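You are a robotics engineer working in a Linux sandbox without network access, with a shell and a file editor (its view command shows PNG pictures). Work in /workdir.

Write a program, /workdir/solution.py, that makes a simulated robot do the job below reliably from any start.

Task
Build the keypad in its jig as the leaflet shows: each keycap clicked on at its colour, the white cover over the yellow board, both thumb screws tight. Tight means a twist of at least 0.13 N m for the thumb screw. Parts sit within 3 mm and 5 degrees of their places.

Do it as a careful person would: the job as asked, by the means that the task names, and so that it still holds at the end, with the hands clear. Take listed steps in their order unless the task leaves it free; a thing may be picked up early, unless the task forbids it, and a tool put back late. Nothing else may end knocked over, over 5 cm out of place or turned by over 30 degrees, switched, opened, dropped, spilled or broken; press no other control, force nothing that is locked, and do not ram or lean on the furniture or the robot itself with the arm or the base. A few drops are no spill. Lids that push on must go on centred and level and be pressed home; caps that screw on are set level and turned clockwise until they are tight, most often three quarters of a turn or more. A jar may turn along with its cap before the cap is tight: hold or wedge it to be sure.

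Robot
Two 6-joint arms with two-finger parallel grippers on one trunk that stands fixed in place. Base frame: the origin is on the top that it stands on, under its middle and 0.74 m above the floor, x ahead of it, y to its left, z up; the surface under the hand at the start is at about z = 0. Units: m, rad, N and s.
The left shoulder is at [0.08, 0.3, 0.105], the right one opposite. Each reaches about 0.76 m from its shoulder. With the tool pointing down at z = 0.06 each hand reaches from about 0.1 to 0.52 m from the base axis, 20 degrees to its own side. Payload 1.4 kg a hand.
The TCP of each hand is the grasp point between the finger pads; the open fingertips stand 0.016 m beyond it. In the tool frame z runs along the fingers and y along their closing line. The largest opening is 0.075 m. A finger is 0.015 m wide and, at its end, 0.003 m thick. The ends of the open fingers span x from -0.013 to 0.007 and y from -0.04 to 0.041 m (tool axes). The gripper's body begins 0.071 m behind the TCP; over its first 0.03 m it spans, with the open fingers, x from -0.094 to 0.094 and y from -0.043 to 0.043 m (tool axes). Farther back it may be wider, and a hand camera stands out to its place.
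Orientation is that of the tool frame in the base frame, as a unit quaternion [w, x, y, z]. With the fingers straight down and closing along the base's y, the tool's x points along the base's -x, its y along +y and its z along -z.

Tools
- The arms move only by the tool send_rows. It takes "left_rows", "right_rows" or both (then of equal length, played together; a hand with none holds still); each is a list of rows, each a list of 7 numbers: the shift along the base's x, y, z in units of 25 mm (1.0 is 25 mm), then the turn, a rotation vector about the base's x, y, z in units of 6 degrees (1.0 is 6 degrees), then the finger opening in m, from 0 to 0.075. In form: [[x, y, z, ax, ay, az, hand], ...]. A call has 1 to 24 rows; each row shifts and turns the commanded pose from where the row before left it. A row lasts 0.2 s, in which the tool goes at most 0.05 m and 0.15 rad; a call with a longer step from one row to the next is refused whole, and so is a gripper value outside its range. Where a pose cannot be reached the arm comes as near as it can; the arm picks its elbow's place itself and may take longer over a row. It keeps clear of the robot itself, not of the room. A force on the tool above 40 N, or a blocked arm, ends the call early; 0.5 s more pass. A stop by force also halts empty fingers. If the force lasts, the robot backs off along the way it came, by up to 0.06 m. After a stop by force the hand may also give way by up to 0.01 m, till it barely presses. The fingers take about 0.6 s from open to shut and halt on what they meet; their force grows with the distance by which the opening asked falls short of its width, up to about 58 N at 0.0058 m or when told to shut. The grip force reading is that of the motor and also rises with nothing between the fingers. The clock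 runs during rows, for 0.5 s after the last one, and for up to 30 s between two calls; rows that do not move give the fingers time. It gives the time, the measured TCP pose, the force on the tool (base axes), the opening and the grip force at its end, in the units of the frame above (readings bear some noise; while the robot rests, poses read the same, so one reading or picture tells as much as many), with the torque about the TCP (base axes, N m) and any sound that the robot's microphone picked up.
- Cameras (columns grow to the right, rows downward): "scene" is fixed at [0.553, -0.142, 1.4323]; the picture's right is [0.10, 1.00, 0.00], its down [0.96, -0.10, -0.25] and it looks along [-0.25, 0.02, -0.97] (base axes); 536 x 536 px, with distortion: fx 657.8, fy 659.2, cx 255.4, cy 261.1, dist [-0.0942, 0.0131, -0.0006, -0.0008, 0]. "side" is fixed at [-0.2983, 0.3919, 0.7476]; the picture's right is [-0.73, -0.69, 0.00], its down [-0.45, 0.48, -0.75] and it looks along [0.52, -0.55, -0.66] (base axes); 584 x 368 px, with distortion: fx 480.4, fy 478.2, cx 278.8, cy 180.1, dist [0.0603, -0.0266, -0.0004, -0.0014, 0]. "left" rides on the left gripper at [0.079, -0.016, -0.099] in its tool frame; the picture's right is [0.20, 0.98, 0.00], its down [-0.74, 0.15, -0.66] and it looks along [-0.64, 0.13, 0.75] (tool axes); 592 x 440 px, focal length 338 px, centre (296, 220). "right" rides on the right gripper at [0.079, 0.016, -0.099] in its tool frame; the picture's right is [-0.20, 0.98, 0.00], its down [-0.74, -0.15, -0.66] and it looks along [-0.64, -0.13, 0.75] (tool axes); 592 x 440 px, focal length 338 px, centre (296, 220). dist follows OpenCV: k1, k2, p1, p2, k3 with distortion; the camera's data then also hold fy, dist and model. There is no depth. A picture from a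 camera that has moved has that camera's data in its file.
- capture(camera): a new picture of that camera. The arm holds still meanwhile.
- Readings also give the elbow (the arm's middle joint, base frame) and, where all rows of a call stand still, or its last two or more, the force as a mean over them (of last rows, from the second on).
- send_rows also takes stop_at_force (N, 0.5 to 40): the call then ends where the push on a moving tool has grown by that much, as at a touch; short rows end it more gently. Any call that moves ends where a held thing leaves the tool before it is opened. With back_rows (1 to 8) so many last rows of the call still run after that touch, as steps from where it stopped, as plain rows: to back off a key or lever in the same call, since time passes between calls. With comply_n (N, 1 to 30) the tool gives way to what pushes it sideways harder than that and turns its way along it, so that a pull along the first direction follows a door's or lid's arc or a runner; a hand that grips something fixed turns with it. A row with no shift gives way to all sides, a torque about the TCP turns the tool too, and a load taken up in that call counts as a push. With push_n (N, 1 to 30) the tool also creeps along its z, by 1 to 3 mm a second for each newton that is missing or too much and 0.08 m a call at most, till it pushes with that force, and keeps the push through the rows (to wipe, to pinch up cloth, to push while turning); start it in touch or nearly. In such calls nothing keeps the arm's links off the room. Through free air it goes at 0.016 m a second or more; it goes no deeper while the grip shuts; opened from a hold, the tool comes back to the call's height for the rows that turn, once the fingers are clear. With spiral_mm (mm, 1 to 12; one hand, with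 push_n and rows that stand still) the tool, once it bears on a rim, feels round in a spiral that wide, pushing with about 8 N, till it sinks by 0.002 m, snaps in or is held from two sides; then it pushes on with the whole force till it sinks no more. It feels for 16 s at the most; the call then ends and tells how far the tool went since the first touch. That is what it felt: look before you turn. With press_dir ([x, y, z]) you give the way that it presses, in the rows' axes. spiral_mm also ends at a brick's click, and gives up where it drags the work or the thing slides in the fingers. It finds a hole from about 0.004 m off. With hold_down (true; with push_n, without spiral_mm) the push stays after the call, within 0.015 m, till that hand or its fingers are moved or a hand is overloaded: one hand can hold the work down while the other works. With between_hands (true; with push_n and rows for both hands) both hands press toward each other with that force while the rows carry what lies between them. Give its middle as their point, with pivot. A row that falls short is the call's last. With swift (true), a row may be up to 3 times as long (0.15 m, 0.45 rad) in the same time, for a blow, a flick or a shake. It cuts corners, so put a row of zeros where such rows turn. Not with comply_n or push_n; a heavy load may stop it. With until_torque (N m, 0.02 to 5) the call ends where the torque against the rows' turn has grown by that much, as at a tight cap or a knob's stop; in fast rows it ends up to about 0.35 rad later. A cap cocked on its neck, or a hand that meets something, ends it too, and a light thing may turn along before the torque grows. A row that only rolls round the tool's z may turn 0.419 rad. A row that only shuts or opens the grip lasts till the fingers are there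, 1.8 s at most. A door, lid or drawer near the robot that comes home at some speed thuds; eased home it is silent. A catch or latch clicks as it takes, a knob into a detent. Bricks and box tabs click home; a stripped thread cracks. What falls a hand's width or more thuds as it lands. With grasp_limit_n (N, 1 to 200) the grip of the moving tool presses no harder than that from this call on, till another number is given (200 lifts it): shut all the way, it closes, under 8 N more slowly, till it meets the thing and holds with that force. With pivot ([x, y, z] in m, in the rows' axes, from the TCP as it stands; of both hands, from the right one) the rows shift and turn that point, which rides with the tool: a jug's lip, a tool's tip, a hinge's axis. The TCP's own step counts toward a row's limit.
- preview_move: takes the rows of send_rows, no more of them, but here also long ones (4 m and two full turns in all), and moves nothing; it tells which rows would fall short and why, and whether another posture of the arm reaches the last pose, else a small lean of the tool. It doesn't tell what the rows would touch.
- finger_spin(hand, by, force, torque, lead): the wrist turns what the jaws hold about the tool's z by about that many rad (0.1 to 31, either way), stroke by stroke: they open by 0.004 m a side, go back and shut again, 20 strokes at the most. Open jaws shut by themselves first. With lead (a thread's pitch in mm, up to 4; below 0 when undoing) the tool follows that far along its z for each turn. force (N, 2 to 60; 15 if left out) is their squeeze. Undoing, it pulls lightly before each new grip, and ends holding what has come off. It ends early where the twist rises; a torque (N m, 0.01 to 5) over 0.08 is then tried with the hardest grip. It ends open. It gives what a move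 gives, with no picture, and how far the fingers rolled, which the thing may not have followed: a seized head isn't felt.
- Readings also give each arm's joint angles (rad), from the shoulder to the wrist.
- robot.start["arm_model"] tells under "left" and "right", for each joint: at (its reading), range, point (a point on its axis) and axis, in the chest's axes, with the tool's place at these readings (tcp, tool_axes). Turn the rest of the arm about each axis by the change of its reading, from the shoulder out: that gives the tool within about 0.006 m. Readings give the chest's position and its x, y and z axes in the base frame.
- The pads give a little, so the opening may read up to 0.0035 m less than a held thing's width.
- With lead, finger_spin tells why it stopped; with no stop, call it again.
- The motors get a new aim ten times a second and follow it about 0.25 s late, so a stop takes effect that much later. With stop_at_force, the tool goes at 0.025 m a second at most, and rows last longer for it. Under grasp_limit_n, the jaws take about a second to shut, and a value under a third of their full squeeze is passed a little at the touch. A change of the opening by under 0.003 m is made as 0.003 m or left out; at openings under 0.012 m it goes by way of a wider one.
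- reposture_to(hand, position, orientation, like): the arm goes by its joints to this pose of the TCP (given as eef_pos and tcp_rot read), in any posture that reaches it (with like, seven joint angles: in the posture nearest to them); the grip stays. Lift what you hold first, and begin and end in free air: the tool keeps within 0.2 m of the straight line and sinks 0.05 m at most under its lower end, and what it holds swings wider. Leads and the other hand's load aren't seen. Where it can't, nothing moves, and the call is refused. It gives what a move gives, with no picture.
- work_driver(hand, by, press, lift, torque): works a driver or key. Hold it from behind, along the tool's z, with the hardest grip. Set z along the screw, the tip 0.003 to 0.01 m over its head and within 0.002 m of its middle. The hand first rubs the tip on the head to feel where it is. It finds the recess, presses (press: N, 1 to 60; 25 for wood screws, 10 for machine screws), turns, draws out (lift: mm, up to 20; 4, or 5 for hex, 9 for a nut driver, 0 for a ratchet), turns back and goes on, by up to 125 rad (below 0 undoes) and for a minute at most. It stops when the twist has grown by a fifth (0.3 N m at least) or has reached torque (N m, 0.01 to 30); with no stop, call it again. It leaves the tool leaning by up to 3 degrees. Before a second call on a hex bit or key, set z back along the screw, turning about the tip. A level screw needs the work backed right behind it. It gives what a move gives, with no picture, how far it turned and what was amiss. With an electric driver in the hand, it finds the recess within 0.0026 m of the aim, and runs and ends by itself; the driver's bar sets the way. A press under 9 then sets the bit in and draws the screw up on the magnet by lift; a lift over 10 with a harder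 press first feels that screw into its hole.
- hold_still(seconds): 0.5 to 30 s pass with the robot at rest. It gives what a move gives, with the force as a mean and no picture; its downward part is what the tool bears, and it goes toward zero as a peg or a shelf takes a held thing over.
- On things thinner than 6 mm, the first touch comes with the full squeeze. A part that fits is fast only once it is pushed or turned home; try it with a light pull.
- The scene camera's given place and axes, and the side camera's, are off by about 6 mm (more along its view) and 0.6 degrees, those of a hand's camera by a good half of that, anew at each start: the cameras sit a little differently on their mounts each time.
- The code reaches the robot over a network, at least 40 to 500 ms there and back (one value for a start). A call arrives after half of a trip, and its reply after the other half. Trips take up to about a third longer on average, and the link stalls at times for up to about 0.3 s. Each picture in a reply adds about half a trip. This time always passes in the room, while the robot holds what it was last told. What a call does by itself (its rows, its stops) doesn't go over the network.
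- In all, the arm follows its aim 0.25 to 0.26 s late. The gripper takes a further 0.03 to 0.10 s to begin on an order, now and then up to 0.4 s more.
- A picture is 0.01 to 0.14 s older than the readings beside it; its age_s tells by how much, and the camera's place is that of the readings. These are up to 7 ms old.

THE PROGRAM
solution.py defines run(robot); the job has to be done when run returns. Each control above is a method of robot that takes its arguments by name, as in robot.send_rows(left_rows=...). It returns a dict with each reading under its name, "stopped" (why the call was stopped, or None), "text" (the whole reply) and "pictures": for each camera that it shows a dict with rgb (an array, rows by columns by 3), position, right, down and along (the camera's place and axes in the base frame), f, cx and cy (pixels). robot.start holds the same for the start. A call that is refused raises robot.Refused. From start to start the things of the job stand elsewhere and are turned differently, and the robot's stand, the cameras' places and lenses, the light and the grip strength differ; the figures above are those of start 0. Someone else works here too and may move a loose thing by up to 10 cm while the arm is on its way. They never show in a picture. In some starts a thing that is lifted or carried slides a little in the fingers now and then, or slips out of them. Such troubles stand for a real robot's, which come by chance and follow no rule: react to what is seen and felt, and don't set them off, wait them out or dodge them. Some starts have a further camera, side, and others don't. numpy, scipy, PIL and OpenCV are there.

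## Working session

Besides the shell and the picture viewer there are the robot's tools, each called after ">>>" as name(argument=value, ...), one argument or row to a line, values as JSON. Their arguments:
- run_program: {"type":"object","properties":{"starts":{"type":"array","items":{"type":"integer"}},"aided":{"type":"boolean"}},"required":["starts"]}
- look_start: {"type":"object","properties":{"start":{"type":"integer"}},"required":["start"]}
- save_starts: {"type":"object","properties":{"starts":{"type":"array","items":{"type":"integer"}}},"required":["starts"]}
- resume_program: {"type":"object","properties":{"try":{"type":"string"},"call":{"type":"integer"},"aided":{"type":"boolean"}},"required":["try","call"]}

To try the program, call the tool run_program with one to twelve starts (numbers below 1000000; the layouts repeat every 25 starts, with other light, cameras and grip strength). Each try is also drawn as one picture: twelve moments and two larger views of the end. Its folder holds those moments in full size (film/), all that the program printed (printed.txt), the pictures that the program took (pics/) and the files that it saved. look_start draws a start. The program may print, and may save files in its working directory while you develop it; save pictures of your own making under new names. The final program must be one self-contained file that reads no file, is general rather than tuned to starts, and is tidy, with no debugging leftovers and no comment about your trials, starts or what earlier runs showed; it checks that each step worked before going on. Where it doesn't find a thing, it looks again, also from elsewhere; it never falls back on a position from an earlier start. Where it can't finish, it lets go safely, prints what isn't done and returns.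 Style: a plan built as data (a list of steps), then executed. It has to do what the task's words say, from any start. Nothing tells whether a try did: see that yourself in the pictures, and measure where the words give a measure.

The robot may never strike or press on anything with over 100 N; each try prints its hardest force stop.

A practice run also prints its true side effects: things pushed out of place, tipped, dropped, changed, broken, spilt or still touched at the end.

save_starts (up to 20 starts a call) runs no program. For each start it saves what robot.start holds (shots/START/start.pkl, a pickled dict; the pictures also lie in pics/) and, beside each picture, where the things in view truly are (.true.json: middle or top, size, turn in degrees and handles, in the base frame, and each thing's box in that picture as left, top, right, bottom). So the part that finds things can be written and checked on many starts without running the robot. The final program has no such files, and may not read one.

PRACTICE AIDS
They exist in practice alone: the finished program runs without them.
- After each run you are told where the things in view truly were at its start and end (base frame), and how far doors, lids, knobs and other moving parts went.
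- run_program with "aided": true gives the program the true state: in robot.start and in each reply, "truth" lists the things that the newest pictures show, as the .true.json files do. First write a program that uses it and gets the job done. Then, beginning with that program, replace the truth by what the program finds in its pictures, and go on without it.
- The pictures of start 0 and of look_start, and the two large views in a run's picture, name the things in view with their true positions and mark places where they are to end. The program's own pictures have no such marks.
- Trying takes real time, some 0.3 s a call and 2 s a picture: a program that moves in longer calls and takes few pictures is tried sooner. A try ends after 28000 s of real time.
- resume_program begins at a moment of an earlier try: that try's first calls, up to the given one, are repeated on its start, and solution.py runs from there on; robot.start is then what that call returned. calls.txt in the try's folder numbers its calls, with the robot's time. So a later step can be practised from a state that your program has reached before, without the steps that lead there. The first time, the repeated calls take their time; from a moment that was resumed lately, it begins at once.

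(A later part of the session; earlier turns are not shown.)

>>> run_program(
  starts=[120,122,123,124,101,143,100,103,107,113],
  aided=true,
)

```text
start 120: the program ran to its end; ended at 1793 s after 1101 calls; force stops 0; side effects: none; picture: runs/039_start120/film.png
truly, at the start (base frame, m): grey keypad case middle [0.166, 0.139, 0.016], turned -92.0 degrees; yellow keypad board middle [0.171, 0.484, 0.019], turned -102.0 degrees; white keypad cover middle [0.462, 0.573, 0.011], turned -73.0 degrees; red keycap middle [0.134, -0.101, 0.008], turned -123.0 degrees; red keycap middle [0.248, 0.044, 0.008], turned -143.0 degrees; green keycap middle [0.293, -0.086, 0.008], turned 89.0 degrees; green keycap middle [0.335, 0.006, 0.008], turned -68.0 degrees; blue keycap middle [0.434, -0.185, 0.008], turned 23.0 degrees; blue keycap middle [0.336, -0.133, 0.008], turned -122.0 degrees; orange keycap middle [0.444, -0.058, 0.008], turned -70.0 degrees; orange keycap middle [0.361, -0.207, 0.008], turned -12.0 degrees; black keycap middle [0.296, -0.045, 0.008], turned -114.0 degrees; black keycap middle [0.408, -0.243, 0.008], turned 99.0 degrees; thumb screw middle [0.418, 0.01, 0.013], turned 124.0 degrees; thumb screw middle [0.51, -0.162, 0.013], turned -77.0 degrees; leaflet middle [0.567, 0.192, 0.133], turned -83.0 degrees
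truly, at the end (base frame, m): grey keypad case middle [0.335, 0.164, 0.024], turned -90.0 degrees; yellow keypad board middle [0.335, 0.171, 0.032], turned -90.0 degrees; white keypad cover middle [0.314, 0.257, 0.041], turned -99.0 degrees; red keycap middle [0.348, 0.245, 0.04], turned -54.0 degrees; red keycap middle [0.323, 0.245, 0.04], turned 158.0 degrees; green keycap middle [0.348, 0.213, 0.04], turned 138.0 degrees; green keycap middle [0.323, 0.213, 0.04], turned -38.0 degrees; blue keycap middle [0.348, 0.181, 0.04], turned 143.0 degrees; blue keycap middle [0.323, 0.181, 0.04], turned 87.0 degrees; orange keycap middle [0.322, 0.149, 0.04], turned -25.0 degrees; orange keycap middle [0.347, 0.149, 0.04], turned -36.0 degrees; black keycap middle [0.322, 0.117, 0.04], turned -115.0 degrees; black keycap middle [0.347, 0.117, 0.04], turned 174.0 degrees; thumb screw middle [0.418, 0.01, 0.013], turned 124.0 degrees; thumb screw middle [0.51, -0.162, 0.013], turned -77.0 degrees; screw block middle [0.385, -0.1, 0.007], turned -90.0 degrees
Trouble: slipped on purpose
Trouble: slipped on purpose
Trouble: slipped on purpose
Trouble: the red keycap is not where it was
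Trouble: slipped on purpose
Trouble: slipped on purpose
Trouble: slipped on purpose
Trouble: no cover is to be seen
Trouble: no cover is to be seen
Trouble: no cover is to be seen
EXC RuntimeError('call cap')
FAILED put on the cover
calls 1101 cpu 484 MB 225

start 122: the program ran to its end; ended at 2222 s after 1058 calls; force stops 0; side effects: none; picture: runs/039_start122/film.png
truly, at the start (base frame, m): grey keypad case middle [0.245, 0.137, 0.016], turned -89.0 degrees; yellow keypad board middle [0.216, 0.402, 0.019], turned -85.0 degrees; white keypad cover middle [0.472, 0.524, 0.011], turned 176.0 degrees; red keycap middle [0.124, -0.128, 0.008], turned 85.0 degrees; red keycap middle [0.336, 0.01, 0.008], turned 102.0 degrees; green keycap middle [0.125, 0.086, 0.008], turned -85.0 degrees; green keycap middle [0.34, -0.115, 0.008], turned -91.0 degrees; blue keycap middle [0.34, -0.25, 0.008], turned 110.0 degrees; blue keycap middle [0.194, -0.041, 0.008], turned -75.0 degrees; orange keycap middle [0.307, -0.061, 0.008], turned -85.0 degrees; orange keycap middle [0.275, -0.278, 0.008], turned -138.0 degrees; black keycap middle [0.135, -0.03, 0.008], turned -93.0 degrees; black keycap middle [0.469, -0.15, 0.008], turned 146.0 degrees; thumb screw middle [0.509, -0.085, 0.013], turned -79.0 degrees; thumb screw middle [0.404, -0.013, 0.013], turned -50.0 degrees; leaflet middle [0.553, 0.2, 0.133], turned -89.0 degrees
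truly, at the end (base frame, m): grey keypad case middle [0.335, 0.163, 0.024], turned -90.0 degrees; yellow keypad board middle [0.335, 0.169, 0.032], turned -90.0 degrees; white keypad cover middle [0.335, 0.169, 0.031], turned -90.0 degrees; red keycap middle [0.347, 0.243, 0.04], turned 40.0 degrees; red keycap middle [0.322, 0.243, 0.04], turned -161.0 degrees; green keycap middle [0.322, 0.211, 0.04], turned -70.0 degrees; green keycap middle [0.347, 0.211, 0.04], turned 8.0 degrees; blue keycap middle [0.347, 0.179, 0.04], turned -87.0 degrees; blue keycap middle [0.322, 0.179, 0.04], turned -57.0 degrees; orange keycap middle [0.322, 0.147, 0.04], turned 148.0 degrees; orange keycap middle [0.347, 0.147, 0.04], turned -2.0 degrees; black keycap middle [0.322, 0.115, 0.04], turned -77.0 degrees; black keycap middle [0.347, 0.115, 0.04], turned -139.0 degrees; thumb screw middle [0.335, 0.063, 0.046], turned -120.0 degrees; thumb screw middle [0.335, 0.275, 0.046], turned 45.0 degrees; board rest middle [0.216, 0.403, 0.007], turned -85.0 degrees
Trouble: slipped on purpose
Trouble: slipped on purpose
Trouble: slipped on purpose
Trouble: there is no way to bring the red keycap to its place
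Trouble: the green keycap is not where it was
Trouble: slipped on purpose
Trouble: slipped on purpose
Trouble: slipped on purpose
Trouble: slipped on purpose
Trouble: slipped on purpose
Trouble: there is no way to bring the thumb screw to its place
Trouble: the thumb screw is out of reach
Trouble: there is no way to bring the thumb screw to its place
Trouble: the thumb screw is not where it was
Trouble: there is no way to bring the thumb screw to its place
calls 1058 cpu 281 MB 184

start 123: the program ran to its end; ended at 1758 s after 1101 calls; force stops 0; side effects: none; picture: runs/039_start123/film.png
truly, at the start (base frame, m): grey keypad case middle [0.192, 0.177, 0.016], turned 97.0 degrees; yellow keypad board middle [0.229, 0.493, 0.019], turned -100.0 degrees; white keypad cover middle [0.509, 0.482, 0.011], turned -59.0 degrees; red keycap middle [0.181, -0.257, 0.008], turned -173.0 degrees; red keycap middle [0.288, -0.041, 0.008], turned 8.0 degrees; green keycap middle [0.164, -0.053, 0.008], turned -122.0 degrees; green keycap middle [0.242, -0.051, 0.008], turned -39.0 degrees; blue keycap middle [0.401, -0.288, 0.008], turned 86.0 degrees; blue keycap middle [0.146, -0.162, 0.008], turned 54.0 degrees; orange keycap middle [0.201, 0.009, 0.008], turned -122.0 degrees; orange keycap middle [0.238, -0.313, 0.008], turned 41.0 degrees; black keycap middle [0.29, -0.077, 0.008], turned 114.0 degrees; black keycap middle [0.245, -0.128, 0.008], turned -131.0 degrees; thumb screw middle [0.38, -0.023, 0.017], turned -85.0 degrees; thumb screw middle [0.396, -0.139, 0.013], turned -27.0 degrees; leaflet middle [0.538, 0.089, 0.133], turned -95.0 degrees
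truly, at the end (base frame, m): grey keypad case middle [0.242, 0.094, 0.02], turned -145.0 degrees; yellow keypad board middle [0.229, 0.493, 0.019], turned -100.0 degrees; white keypad cover middle [0.509, 0.482, 0.011], turned -59.0 degrees; red keycap middle [0.181, -0.257, 0.008], turned -173.0 degrees; red keycap middle [0.345, -0.064, 0.008], turned 8.0 degrees; green keycap middle [0.164, -0.053, 0.008], turned -122.0 degrees; green keycap middle [0.242, -0.051, 0.008], turned -39.0 degrees; blue keycap middle [0.401, -0.288, 0.008], turned 86.0 degrees; blue keycap middle [0.146, -0.162, 0.008], turned 54.0 degrees; orange keycap middle [0.201, 0.009, 0.008], turned -122.0 degrees; orange keycap middle [0.238, -0.313, 0.008], turned 41.0 degrees; black keycap middle [0.29, -0.077, 0.008], turned 114.0 degrees; black keycap middle [0.245, -0.128, 0.008], turned -131.0 degrees; thumb screw middle [0.38, -0.023, 0.017], turned -85.0 degrees; thumb screw middle [0.396, -0.139, 0.013], turned -27.0 degrees; screw block middle [0.382, -0.044, 0.007], turned -85.0 degrees
Trouble: slipped on purpose
Trouble: the case is not where it was
Trouble: no case is to be seen
Trouble: the case is not where it was
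Trouble: no case is to be seen
Trouble: no case is to be seen
Trouble: no case is to be seen
Trouble: no case is to be seen
EXC RuntimeError('call cap')
FAILED set the case into the jig
calls 1101 cpu 464 MB 238

start 124: the program ran to its end; ended at 2019 s after 1101 calls; force stops 0; side effects: none; picture: runs/039_start124/film.png
truly, at the start (base frame, m): grey keypad case middle [0.214, 0.161, 0.016], turned -100.0 degrees; yellow keypad board middle [0.149, 0.461, 0.019], turned -71.0 degrees; white keypad cover middle [0.48, 0.465, 0.011], turned 84.0 degrees; red keycap middle [0.26, -0.136, 0.008], turned -101.0 degrees; red keycap middle [0.356, -0.052, 0.008], turned -81.0 degrees; green keycap middle [0.288, -0.017, 0.008], turned -55.0 degrees; green keycap middle [0.259, -0.094, 0.008], turned -103.0 degrees; blue keycap middle [0.425, -0.3, 0.008], turned 173.0 degrees; blue keycap middle [0.062, -0.05, 0.008], turned 79.0 degrees; orange keycap middle [0.3, -0.078, 0.008], turned -54.0 degrees; orange keycap middle [0.249, -0.288, 0.008], turned 126.0 degrees; black keycap middle [0.161, -0.054, 0.008], turned 21.0 degrees; black keycap middle [0.345, -0.136, 0.008], turned 7.0 degrees; thumb screw middle [0.426, -0.101, 0.017], turned -110.0 degrees; thumb screw middle [0.411, -0.142, 0.017], turned -110.0 degrees; screw block middle [0.419, -0.121, 0.007], turned -110.0 degrees
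truly, at the end (base frame, m): grey keypad case middle [0.335, 0.164, 0.024], turned -90.0 degrees; yellow keypad board middle [0.335, 0.171, 0.032], turned -90.0 degrees; white keypad cover middle [0.441, 0.215, 0.011], turned -84.0 degrees; red keycap middle [0.348, 0.245, 0.04], turned -2.0 degrees; red keycap middle [0.323, 0.245, 0.04], turned -158.0 degrees; green keycap middle [0.322, 0.213, 0.04], turned -47.0 degrees; green keycap middle [0.347, 0.213, 0.04], turned 62.0 degrees; blue keycap middle [0.347, 0.181, 0.04], turned 162.0 degrees; blue keycap middle [0.322, 0.181, 0.04], turned 0.0 degrees; orange keycap middle [0.322, 0.149, 0.04], turned 22.0 degrees; orange keycap middle [0.347, 0.149, 0.04], turned -100.0 degrees; black keycap middle [0.322, 0.117, 0.04], turned 22.0 degrees; black keycap middle [0.347, 0.117, 0.04], turned 7.0 degrees; thumb screw middle [0.426, -0.101, 0.017], turned -110.0 degrees; thumb screw middle [0.411, -0.142, 0.017], turned -110.0 degrees; board rest middle [0.149, 0.461, 0.007], turned -71.0 degrees
Trouble: slipped on purpose
Trouble: slipped on purpose
Trouble: slipped on purpose
Trouble: slipped on purpose
Trouble: there is no way to bring the green keycap to its place
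Trouble: slipped on purpose
Trouble: the right arm does not get down to the blue keycap
Trouble: slipped on purpose
Trouble: slipped on purpose
Trouble: slipped on purpose
Trouble: no cover is to be seen
Trouble: no cover is to be seen
EXC RuntimeError('call cap')
FAILED put on the cover
calls 1101 cpu 461 MB 234

start 101: the program ran to its end; ended at 1257 s after 699 calls; force stops 0; side effects: pad key1 is still touched; picture: runs/039_start101/film.png
truly, at the start (base frame, m): grey keypad case middle [0.096, 0.142, 0.016], turned -154.0 degrees; yellow keypad board middle [0.237, 0.353, 0.019], turned -96.0 degrees; white keypad cover middle [0.366, 0.164, 0.011], turned 89.0 degrees; red keycap middle [0.237, -0.413, 0.008], turned -39.0 degrees; red keycap middle [0.35, -0.168, 0.008], turned -66.0 degrees; green keycap middle [0.22, -0.193, 0.008], turned -58.0 degrees; green keycap middle [0.317, -0.237, 0.008], turned -55.0 degrees; blue keycap middle [0.246, -0.458, 0.008], turned 159.0 degrees; blue keycap middle [0.307, -0.297, 0.008], turned -118.0 degrees; orange keycap middle [0.154, -0.21, 0.008], turned -78.0 degrees; orange keycap middle [0.221, -0.498, 0.008], turned 34.0 degrees; black keycap middle [0.135, -0.31, 0.008], turned -139.0 degrees; black keycap middle [0.355, -0.408, 0.008], turned 46.0 degrees; thumb screw middle [0.191, -0.095, 0.013], turned -2.0 degrees; thumb screw middle [0.44, -0.285, 0.017], turned -70.0 degrees; screw block middle [0.432, -0.265, 0.007], turned -70.0 degrees
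truly, at the end (base frame, m): grey keypad case middle [0.284, 0.014, 0.024], turned -90.0 degrees; yellow keypad board middle [0.331, 0.051, 0.018], turned 91.0 degrees; white keypad cover middle [0.373, 0.165, 0.011], turned 92.0 degrees; red keycap middle [0.237, -0.413, 0.008], turned -39.0 degrees; red keycap middle [0.152, 0.416, 0.136], turned 116.0 degrees; green keycap middle [0.22, -0.193, 0.008], turned -58.0 degrees; green keycap middle [0.317, -0.237, 0.008], turned -55.0 degrees; blue keycap middle [0.246, -0.458, 0.008], turned 159.0 degrees; blue keycap middle [0.307, -0.297, 0.008], turned -118.0 degrees; orange keycap middle [0.154, -0.21, 0.008], turned -78.0 degrees; orange keycap middle [0.221, -0.498, 0.008], turned 34.0 degrees; black keycap middle [0.135, -0.31, 0.008], turned -139.0 degrees; black keycap middle [0.355, -0.408, 0.008], turned 46.0 degrees; thumb screw middle [0.221, -0.106, 0.016], turned 151.0 degrees; thumb screw middle [0.44, -0.285, 0.017], turned -70.0 degrees; board rest middle [0.237, 0.353, 0.007], turned -96.0 degrees
Trouble: slipped on purpose
Trouble: the case slipped out of the fingers
Trouble: slipped on purpose
Trouble: slipped on purpose
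Trouble: the red keycap slipped out of the fingers
Trouble: the red keycap does not go home
Trouble: there is no way to bring the red keycap to its place
Trouble: the red keycap does not go home
Trouble: there is no way to bring the red keycap to its place
Trouble: the red keycap does not go home
Trouble: there is no way to bring the red keycap to its place
FAILED click on a red keycap
calls 699 cpu 454 MB 241

start 143: the program ran to its end; ended at 1817 s after 1101 calls; force stops 0; side effects: none; picture: runs/039_start143/film.png
truly, at the start (base frame, m): grey keypad case middle [0.176, -0.106, 0.016], turned -54.0 degrees; yellow keypad board middle [0.222, 0.172, 0.019], turned -52.0 degrees; white keypad cover middle [0.47, 0.161, 0.011], turned -97.0 degrees; red keycap middle [0.142, -0.417, 0.008], turned -72.0 degrees; red keycap middle [0.357, -0.327, 0.008], turned 118.0 degrees; green keycap middle [0.125, -0.26, 0.008], turned 54.0 degrees; green keycap middle [0.277, -0.441, 0.008], turned -119.0 degrees; blue keycap middle [0.143, -0.489, 0.008], turned -112.0 degrees; blue keycap middle [0.174, -0.302, 0.008], turned 80.0 degrees; orange keycap middle [0.258, -0.307, 0.008], turned -71.0 degrees; orange keycap middle [0.096, -0.466, 0.008], turned -137.0 degrees; black keycap middle [0.308, -0.371, 0.008], turned 113.0 degrees; black keycap middle [0.326, -0.492, 0.008], turned -120.0 degrees; thumb screw middle [0.265, -0.356, 0.013], turned 110.0 degrees; thumb screw middle [0.37, -0.483, 0.013], turned 51.0 degrees; board rest middle [0.222, 0.172, 0.007], turned -52.0 degrees
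truly, at the end (base frame, m): grey keypad case middle [0.335, -0.137, 0.024], turned -90.0 degrees; yellow keypad board middle [0.334, -0.131, 0.032], turned -90.0 degrees; white keypad cover middle [0.47, 0.161, 0.011], turned -97.0 degrees; red keycap middle [0.347, -0.057, 0.04], turned -120.0 degrees; red keycap middle [0.322, -0.057, 0.04], turned 163.0 degrees; green keycap middle [0.322, -0.089, 0.04], turned -9.0 degrees; green keycap middle [0.347, -0.089, 0.04], turned -74.0 degrees; blue keycap middle [0.347, -0.121, 0.04], turned -51.0 degrees; blue keycap middle [0.322, -0.121, 0.04], turned -102.0 degrees; orange keycap middle [0.322, -0.153, 0.04], turned 133.0 degrees; orange keycap middle [0.349, -0.232, 0.02], turned -91.0 degrees; black keycap middle [0.308, -0.371, 0.008], turned 113.0 degrees; black keycap middle [0.326, -0.492, 0.008], turned -120.0 degrees; thumb screw middle [0.265, -0.356, 0.013], turned 110.0 degrees; thumb screw middle [0.37, -0.483, 0.013], turned 51.0 degrees; board rest middle [0.222, 0.172, 0.007], turned -52.0 degrees
Trouble: slipped on purpose
Trouble: slipped on purpose
Trouble: slipped on purpose
Trouble: slipped on purpose
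Trouble: slipped on purpose
Trouble: slipped on purpose
Trouble: the right arm has no clear way
Trouble: there is no way to bring the orange keycap to its place
Trouble: the orange keycap slipped out of the fingers
Trouble: slipped on purpose
Trouble: there is no way to bring the orange keycap to its place
Trouble: the orange keycap is out of reach
Trouble: there is no way to bring the orange keycap to its place
Trouble: the orange keycap is out of reach
Trouble: no orange keycap is to be seen
EXC RuntimeError('call cap')
FAILED click on a orange keycap
calls 1101 cpu 343 MB 242

start 100: the program ran to its end; ended at 1411 s after 825 calls; force stops 0; side effects: none; picture: runs/039_start100/film.png
truly, at the start (base frame, m): grey keypad case middle [0.152, -0.003, 0.016], turned 98.0 degrees; yellow keypad board middle [0.274, 0.174, 0.019], turned -94.0 degrees; white keypad cover middle [0.471, 0.225, 0.011], turned 29.0 degrees; red keycap middle [0.161, -0.446, 0.008], turned -144.0 degrees; red keycap middle [0.241, -0.195, 0.008], turned -109.0 degrees; green keycap middle [0.301, -0.306, 0.008], turned -171.0 degrees; green keycap middle [0.229, -0.357, 0.008], turned -108.0 degrees; blue keycap middle [0.228, -0.473, 0.008], turned 93.0 degrees; blue keycap middle [0.336, -0.391, 0.008], turned -92.0 degrees; orange keycap middle [0.237, -0.293, 0.008], turned 78.0 degrees; orange keycap middle [0.275, -0.534, 0.008], turned 47.0 degrees; black keycap middle [0.239, -0.396, 0.008], turned 169.0 degrees; black keycap middle [0.201, -0.437, 0.008], turned 121.0 degrees; thumb screw middle [0.412, -0.399, 0.017], turned -105.0 degrees; thumb screw middle [0.401, -0.441, 0.017], turned -105.0 degrees; board rest middle [0.274, 0.174, 0.007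], turned -94.0 degrees
truly, at the end (base frame, m): grey keypad case middle [0.335, -0.137, 0.024], turned -90.0 degrees; yellow keypad board middle [0.334, -0.131, 0.032], turned -90.0 degrees; white keypad cover middle [0.334, -0.131, 0.031], turned -90.0 degrees; red keycap middle [0.347, -0.057, 0.04], turned -67.0 degrees; red keycap middle [0.322, -0.057, 0.04], turned 180.0 degrees; green keycap middle [0.322, -0.089, 0.04], turned -81.0 degrees; green keycap middle [0.347, -0.089, 0.04], turned -63.0 degrees; blue keycap middle [0.347, -0.121, 0.04], turned 154.0 degrees; blue keycap middle [0.322, -0.121, 0.04], turned 14.0 degrees; orange keycap middle [0.322, -0.153, 0.04], turned 168.0 degrees; orange keycap middle [0.347, -0.153, 0.04], turned 108.0 degrees; black keycap middle [0.322, -0.185, 0.04], turned -72.0 degrees; black keycap middle [0.347, -0.185, 0.04], turned 153.0 degrees; thumb screw middle [0.406, -0.082, 0.009], turned 91.0 degrees; thumb screw middle [0.335, -0.024, 0.05], turned 30.0 degrees; screw block middle [0.407, -0.421, 0.007], turned -106.0 degrees
Trouble: slipped on purpose
Trouble: slipped on purpose
Trouble: slipped on purpose
Trouble: the red keycap slipped out of the fingers
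Trouble: slipped on purpose
Trouble: there is no way to bring the thumb screw to its place
Trouble: the thumb screw is not where it was
Trouble: the thumb screw is not where it was
Trouble: the thumb screw is not where it was
Trouble: the thumb screw is not where it was
Trouble: the thumb screw is not where it was
Trouble: there is no way to bring the thumb screw to its place
Trouble: the thumb screw is not where it was
Trouble: there is no way to bring the thumb screw to its place
Trouble: the thumb screw is out of reach
Trouble: there is no way to bring the thumb screw to its place
Trouble: the thumb screw is out of reach
FAILED put in the second thumb screw
calls 825 cpu 289 MB 189

start 103: the program ran to its end; ended at 1660 s after 1101 calls; force stops 0; side effects: none; picture: runs/039_start103/film.png
truly, at the start (base frame, m): grey keypad case middle [0.234, 0.172, 0.016], turned -92.0 degrees; yellow keypad board middle [0.237, 0.449, 0.019], turned -119.0 degrees; white keypad cover middle [0.461, 0.549, 0.011], turned 32.0 degrees; red keycap middle [0.28, -0.227, 0.008], turned -9.0 degrees; red keycap middle [0.356, -0.015, 0.008], turned 10.0 degrees; green keycap middle [0.169, 0.076, 0.008], turned -54.0 degrees; green keycap middle [0.284, -0.117, 0.008], turned 125.0 degrees; blue keycap middle [0.378, -0.183, 0.008], turned 89.0 degrees; blue keycap middle [0.176, -0.071, 0.008], turned -88.0 degrees; orange keycap middle [0.392, 0.024, 0.008], turned -122.0 degrees; orange keycap middle [0.208, -0.193, 0.008], turned 24.0 degrees; black keycap middle [0.231, -0.112, 0.008], turned -87.0 degrees; black keycap middle [0.337, -0.261, 0.008], turned 104.0 degrees; thumb screw middle [0.509, -0.124, 0.013], turned -97.0 degrees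; thumb screw middle [0.458, -0.076, 0.013], turned -175.0 degrees; leaflet middle [0.586, 0.165, 0.133], turned -89.0 degrees
truly, at the end (base frame, m): grey keypad case middle [0.334, 0.163, 0.024], turned -90.0 degrees; yellow keypad board middle [0.334, 0.17, 0.032], turned -90.0 degrees; white keypad cover middle [0.339, 0.257, 0.048], turned -72.0 degrees; red keycap middle [0.347, 0.244, 0.04], turned 132.0 degrees; red keycap middle [0.322, 0.244, 0.04], turned 130.0 degrees; green keycap middle [0.322, 0.212, 0.04], turned -69.0 degrees; green keycap middle [0.347, 0.212, 0.04], turned -175.0 degrees; blue keycap middle [0.347, 0.18, 0.04], turned -69.0 degrees; blue keycap middle [0.322, 0.18, 0.04], turned -73.0 degrees; orange keycap middle [0.322, 0.148, 0.04], turned -167.0 degrees; black keycap middle [0.321, 0.116, 0.04], turned 164.0 degrees; black keycap middle [0.346, 0.116, 0.04], turned -171.0 degrees; thumb screw middle [0.509, -0.124, 0.013], turned -97.0 degrees; thumb screw middle [0.458, -0.076, 0.013], turned -175.0 degrees; board rest middle [0.237, 0.449, 0.007], turned -119.0 degrees; screw block middle [0.385, -0.1, 0.007], turned -90.0 degrees
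Trouble: slipped on purpose
Trouble: slipped on purpose
Trouble: slipped on purpose
Trouble: the black keycap slipped out of the fingers
Trouble: slipped on purpose
Trouble: slipped on purpose
Trouble: no cover is to be seen
Trouble: no cover is to be seen
Trouble: no cover is to be seen
EXC RuntimeError('call cap')
FAILED put on the cover
calls 1101 cpu 501 MB 230

start 107: the program ran to its end; ended at 1925 s after 1101 calls; force stops 0; side effects: none; picture: runs/039_start107/film.png
truly, at the start (base frame, m): grey keypad case middle [0.229, -0.064, 0.016], turned -94.0 degrees; yellow keypad board middle [0.263, 0.179, 0.019], turned -89.0 degrees; white keypad cover middle [0.433, 0.257, 0.011], turned 52.0 degrees; red keycap middle [0.054, -0.477, 0.008], turned 81.0 degrees; red keycap middle [0.414, -0.245, 0.008], turned 31.0 degrees; green keycap middle [0.206, -0.257, 0.008], turned -26.0 degrees; green keycap middle [0.251, -0.42, 0.008], turned 76.0 degrees; blue keycap middle [0.206, -0.491, 0.008], turned 4.0 degrees; blue keycap middle [0.175, -0.43, 0.008], turned 54.0 degrees; orange keycap middle [0.384, -0.305, 0.008], turned -124.0 degrees; orange keycap middle [0.359, -0.64, 0.008], turned -78.0 degrees; black keycap middle [0.284, -0.364, 0.008], turned 113.0 degrees; black keycap middle [0.257, -0.513, 0.008], turned -52.0 degrees; thumb screw middle [0.387, -0.411, 0.017], turned -96.0 degrees; thumb screw middle [0.382, -0.455, 0.017], turned -96.0 degrees; screw block middle [0.385, -0.433, 0.007], turned -96.0 degrees
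truly, at the end (base frame, m): grey keypad case middle [0.334, -0.137, 0.024], turned -90.0 degrees; yellow keypad board middle [0.334, -0.13, 0.032], turned -90.0 degrees; white keypad cover middle [0.338, -0.07, 0.05], turned -67.0 degrees; red keycap middle [0.322, -0.056, 0.04], turned 16.0 degrees; green keycap middle [0.322, -0.088, 0.04], turned 103.0 degrees; green keycap middle [0.347, -0.088, 0.04], turned 120.0 degrees; blue keycap middle [0.322, -0.12, 0.04], turned 39.0 degrees; orange keycap middle [0.322, -0.152, 0.04], turned -10.0 degrees; black keycap middle [0.322, -0.184, 0.04], turned -33.0 degrees; thumb screw middle [0.387, -0.411, 0.017], turned -96.0 degrees; thumb screw middle [0.382, -0.455, 0.017], turned -96.0 degrees; board rest middle [0.263, 0.179, 0.007], turned -89.0 degrees; screw block middle [0.385, -0.433, 0.007], turned -96.0 degrees
Trouble: slipped on purpose
Trouble: slipped on purpose
Trouble: slipped on purpose
Trouble: the green keycap is not where it was
Trouble: slipped on purpose
Trouble: slipped on purpose
Trouble: there is no way to bring the orange keycap to its place
Trouble: the orange keycap slipped out of the fingers
Trouble: slipped on purpose
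Trouble: slipped on purpose
Trouble: slipped on purpose
Trouble: no cover is to be seen
EXC RuntimeError('call cap')
FAILED put on the cover
calls 1101 cpu 385 MB 257

start 113: the program ran to its end; ended at 2127 s after 1101 calls; force stops 0; side effects: none; picture: runs/039_start113/film.png
truly, at the start (base frame, m): grey keypad case middle [0.219, 0.215, 0.016], turned -78.0 degrees; yellow keypad board middle [0.182, 0.496, 0.019], turned -67.0 degrees; white keypad cover middle [0.468, 0.428, 0.011], turned -12.0 degrees; red keycap middle [0.115, -0.081, 0.008], turned -154.0 degrees; red keycap middle [0.357, -0.03, 0.008], turned -70.0 degrees; green keycap middle [0.251, -0.014, 0.008], turned 179.0 degrees; green keycap middle [0.19, -0.039, 0.008], turned -88.0 degrees; blue keycap middle [0.25, -0.209, 0.008], turned -177.0 degrees; blue keycap middle [0.335, -0.143, 0.008], turned -85.0 degrees; orange keycap middle [0.212, -0.003, 0.008], turned 60.0 degrees; orange keycap middle [0.239, -0.262, 0.008], turned -51.0 degrees; black keycap middle [0.291, -0.085, 0.008], turned -56.0 degrees; black keycap middle [0.438, -0.207, 0.008], turned -58.0 degrees; thumb screw middle [0.409, -0.061, 0.017], turned -75.0 degrees; thumb screw middle [0.421, -0.104, 0.017], turned -75.0 degrees; screw block middle [0.415, -0.082, 0.007], turned -75.0 degrees
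truly, at the end (base frame, m): grey keypad case middle [0.335, 0.163, 0.024], turned -90.0 degrees; yellow keypad board middle [0.257, 0.373, 0.022], turned -78.0 degrees; white keypad cover middle [0.377, 0.433, 0.011], turned -12.0 degrees; red keycap middle [0.115, -0.081, 0.008], turned -154.0 degrees; red keycap middle [0.357, -0.03, 0.008], turned -70.0 degrees; green keycap middle [0.251, -0.014, 0.008], turned 179.0 degrees; green keycap middle [0.19, -0.039, 0.008], turned -88.0 degrees; blue keycap middle [0.25, -0.209, 0.008], turned -177.0 degrees; blue keycap middle [0.335, -0.143, 0.008], turned -85.0 degrees; orange keycap middle [0.212, -0.003, 0.008], turned 60.0 degrees; orange keycap middle [0.239, -0.262, 0.008], turned -51.0 degrees; black keycap middle [0.291, -0.085, 0.008], turned -56.0 degrees; black keycap middle [0.438, -0.207, 0.008], turned -58.0 degrees; thumb screw middle [0.409, -0.061, 0.017], turned -75.0 degrees; thumb screw middle [0.421, -0.104, 0.017], turned -75.0 degrees; board rest middle [0.181, 0.496, 0.007], turned -68.0 degrees
Trouble: slipped on purpose
Trouble: slipped on purpose
Trouble: no board is to be seen
Trouble: no board is to be seen
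Trouble: no board is to be seen
Trouble: no board is to be seen
Trouble: no board is to be seen
Trouble: no board is to be seen
Trouble: the board is out of reach
EXC RuntimeError('call cap')
FAILED set the board onto its pins
calls 1101 cpu 1636 MB 226
```

```bash
cd /workdir; wc -l src/*; ls runs | tail -15
```

```text
    12 src/00_head.py
    87 src/10_geometry.py
    91 src/20_shapes.py
   182 src/30_vision.py
    60 src/40_kinematics.py
   165 src/50_parts.py
   221 src/60_arm.py
   143 src/70_world.py
   320 src/72_search.py
   272 src/74_planner.py
   538 src/80_job.py
    10 src/90_run.py
  2101 total
037_start122
037_start123
037_start124
037_start143
038_start120
039_start100
039_start101
039_start103
039_start107
039_start113
039_start120
039_start122
039_start123
039_start124
039_start143
```

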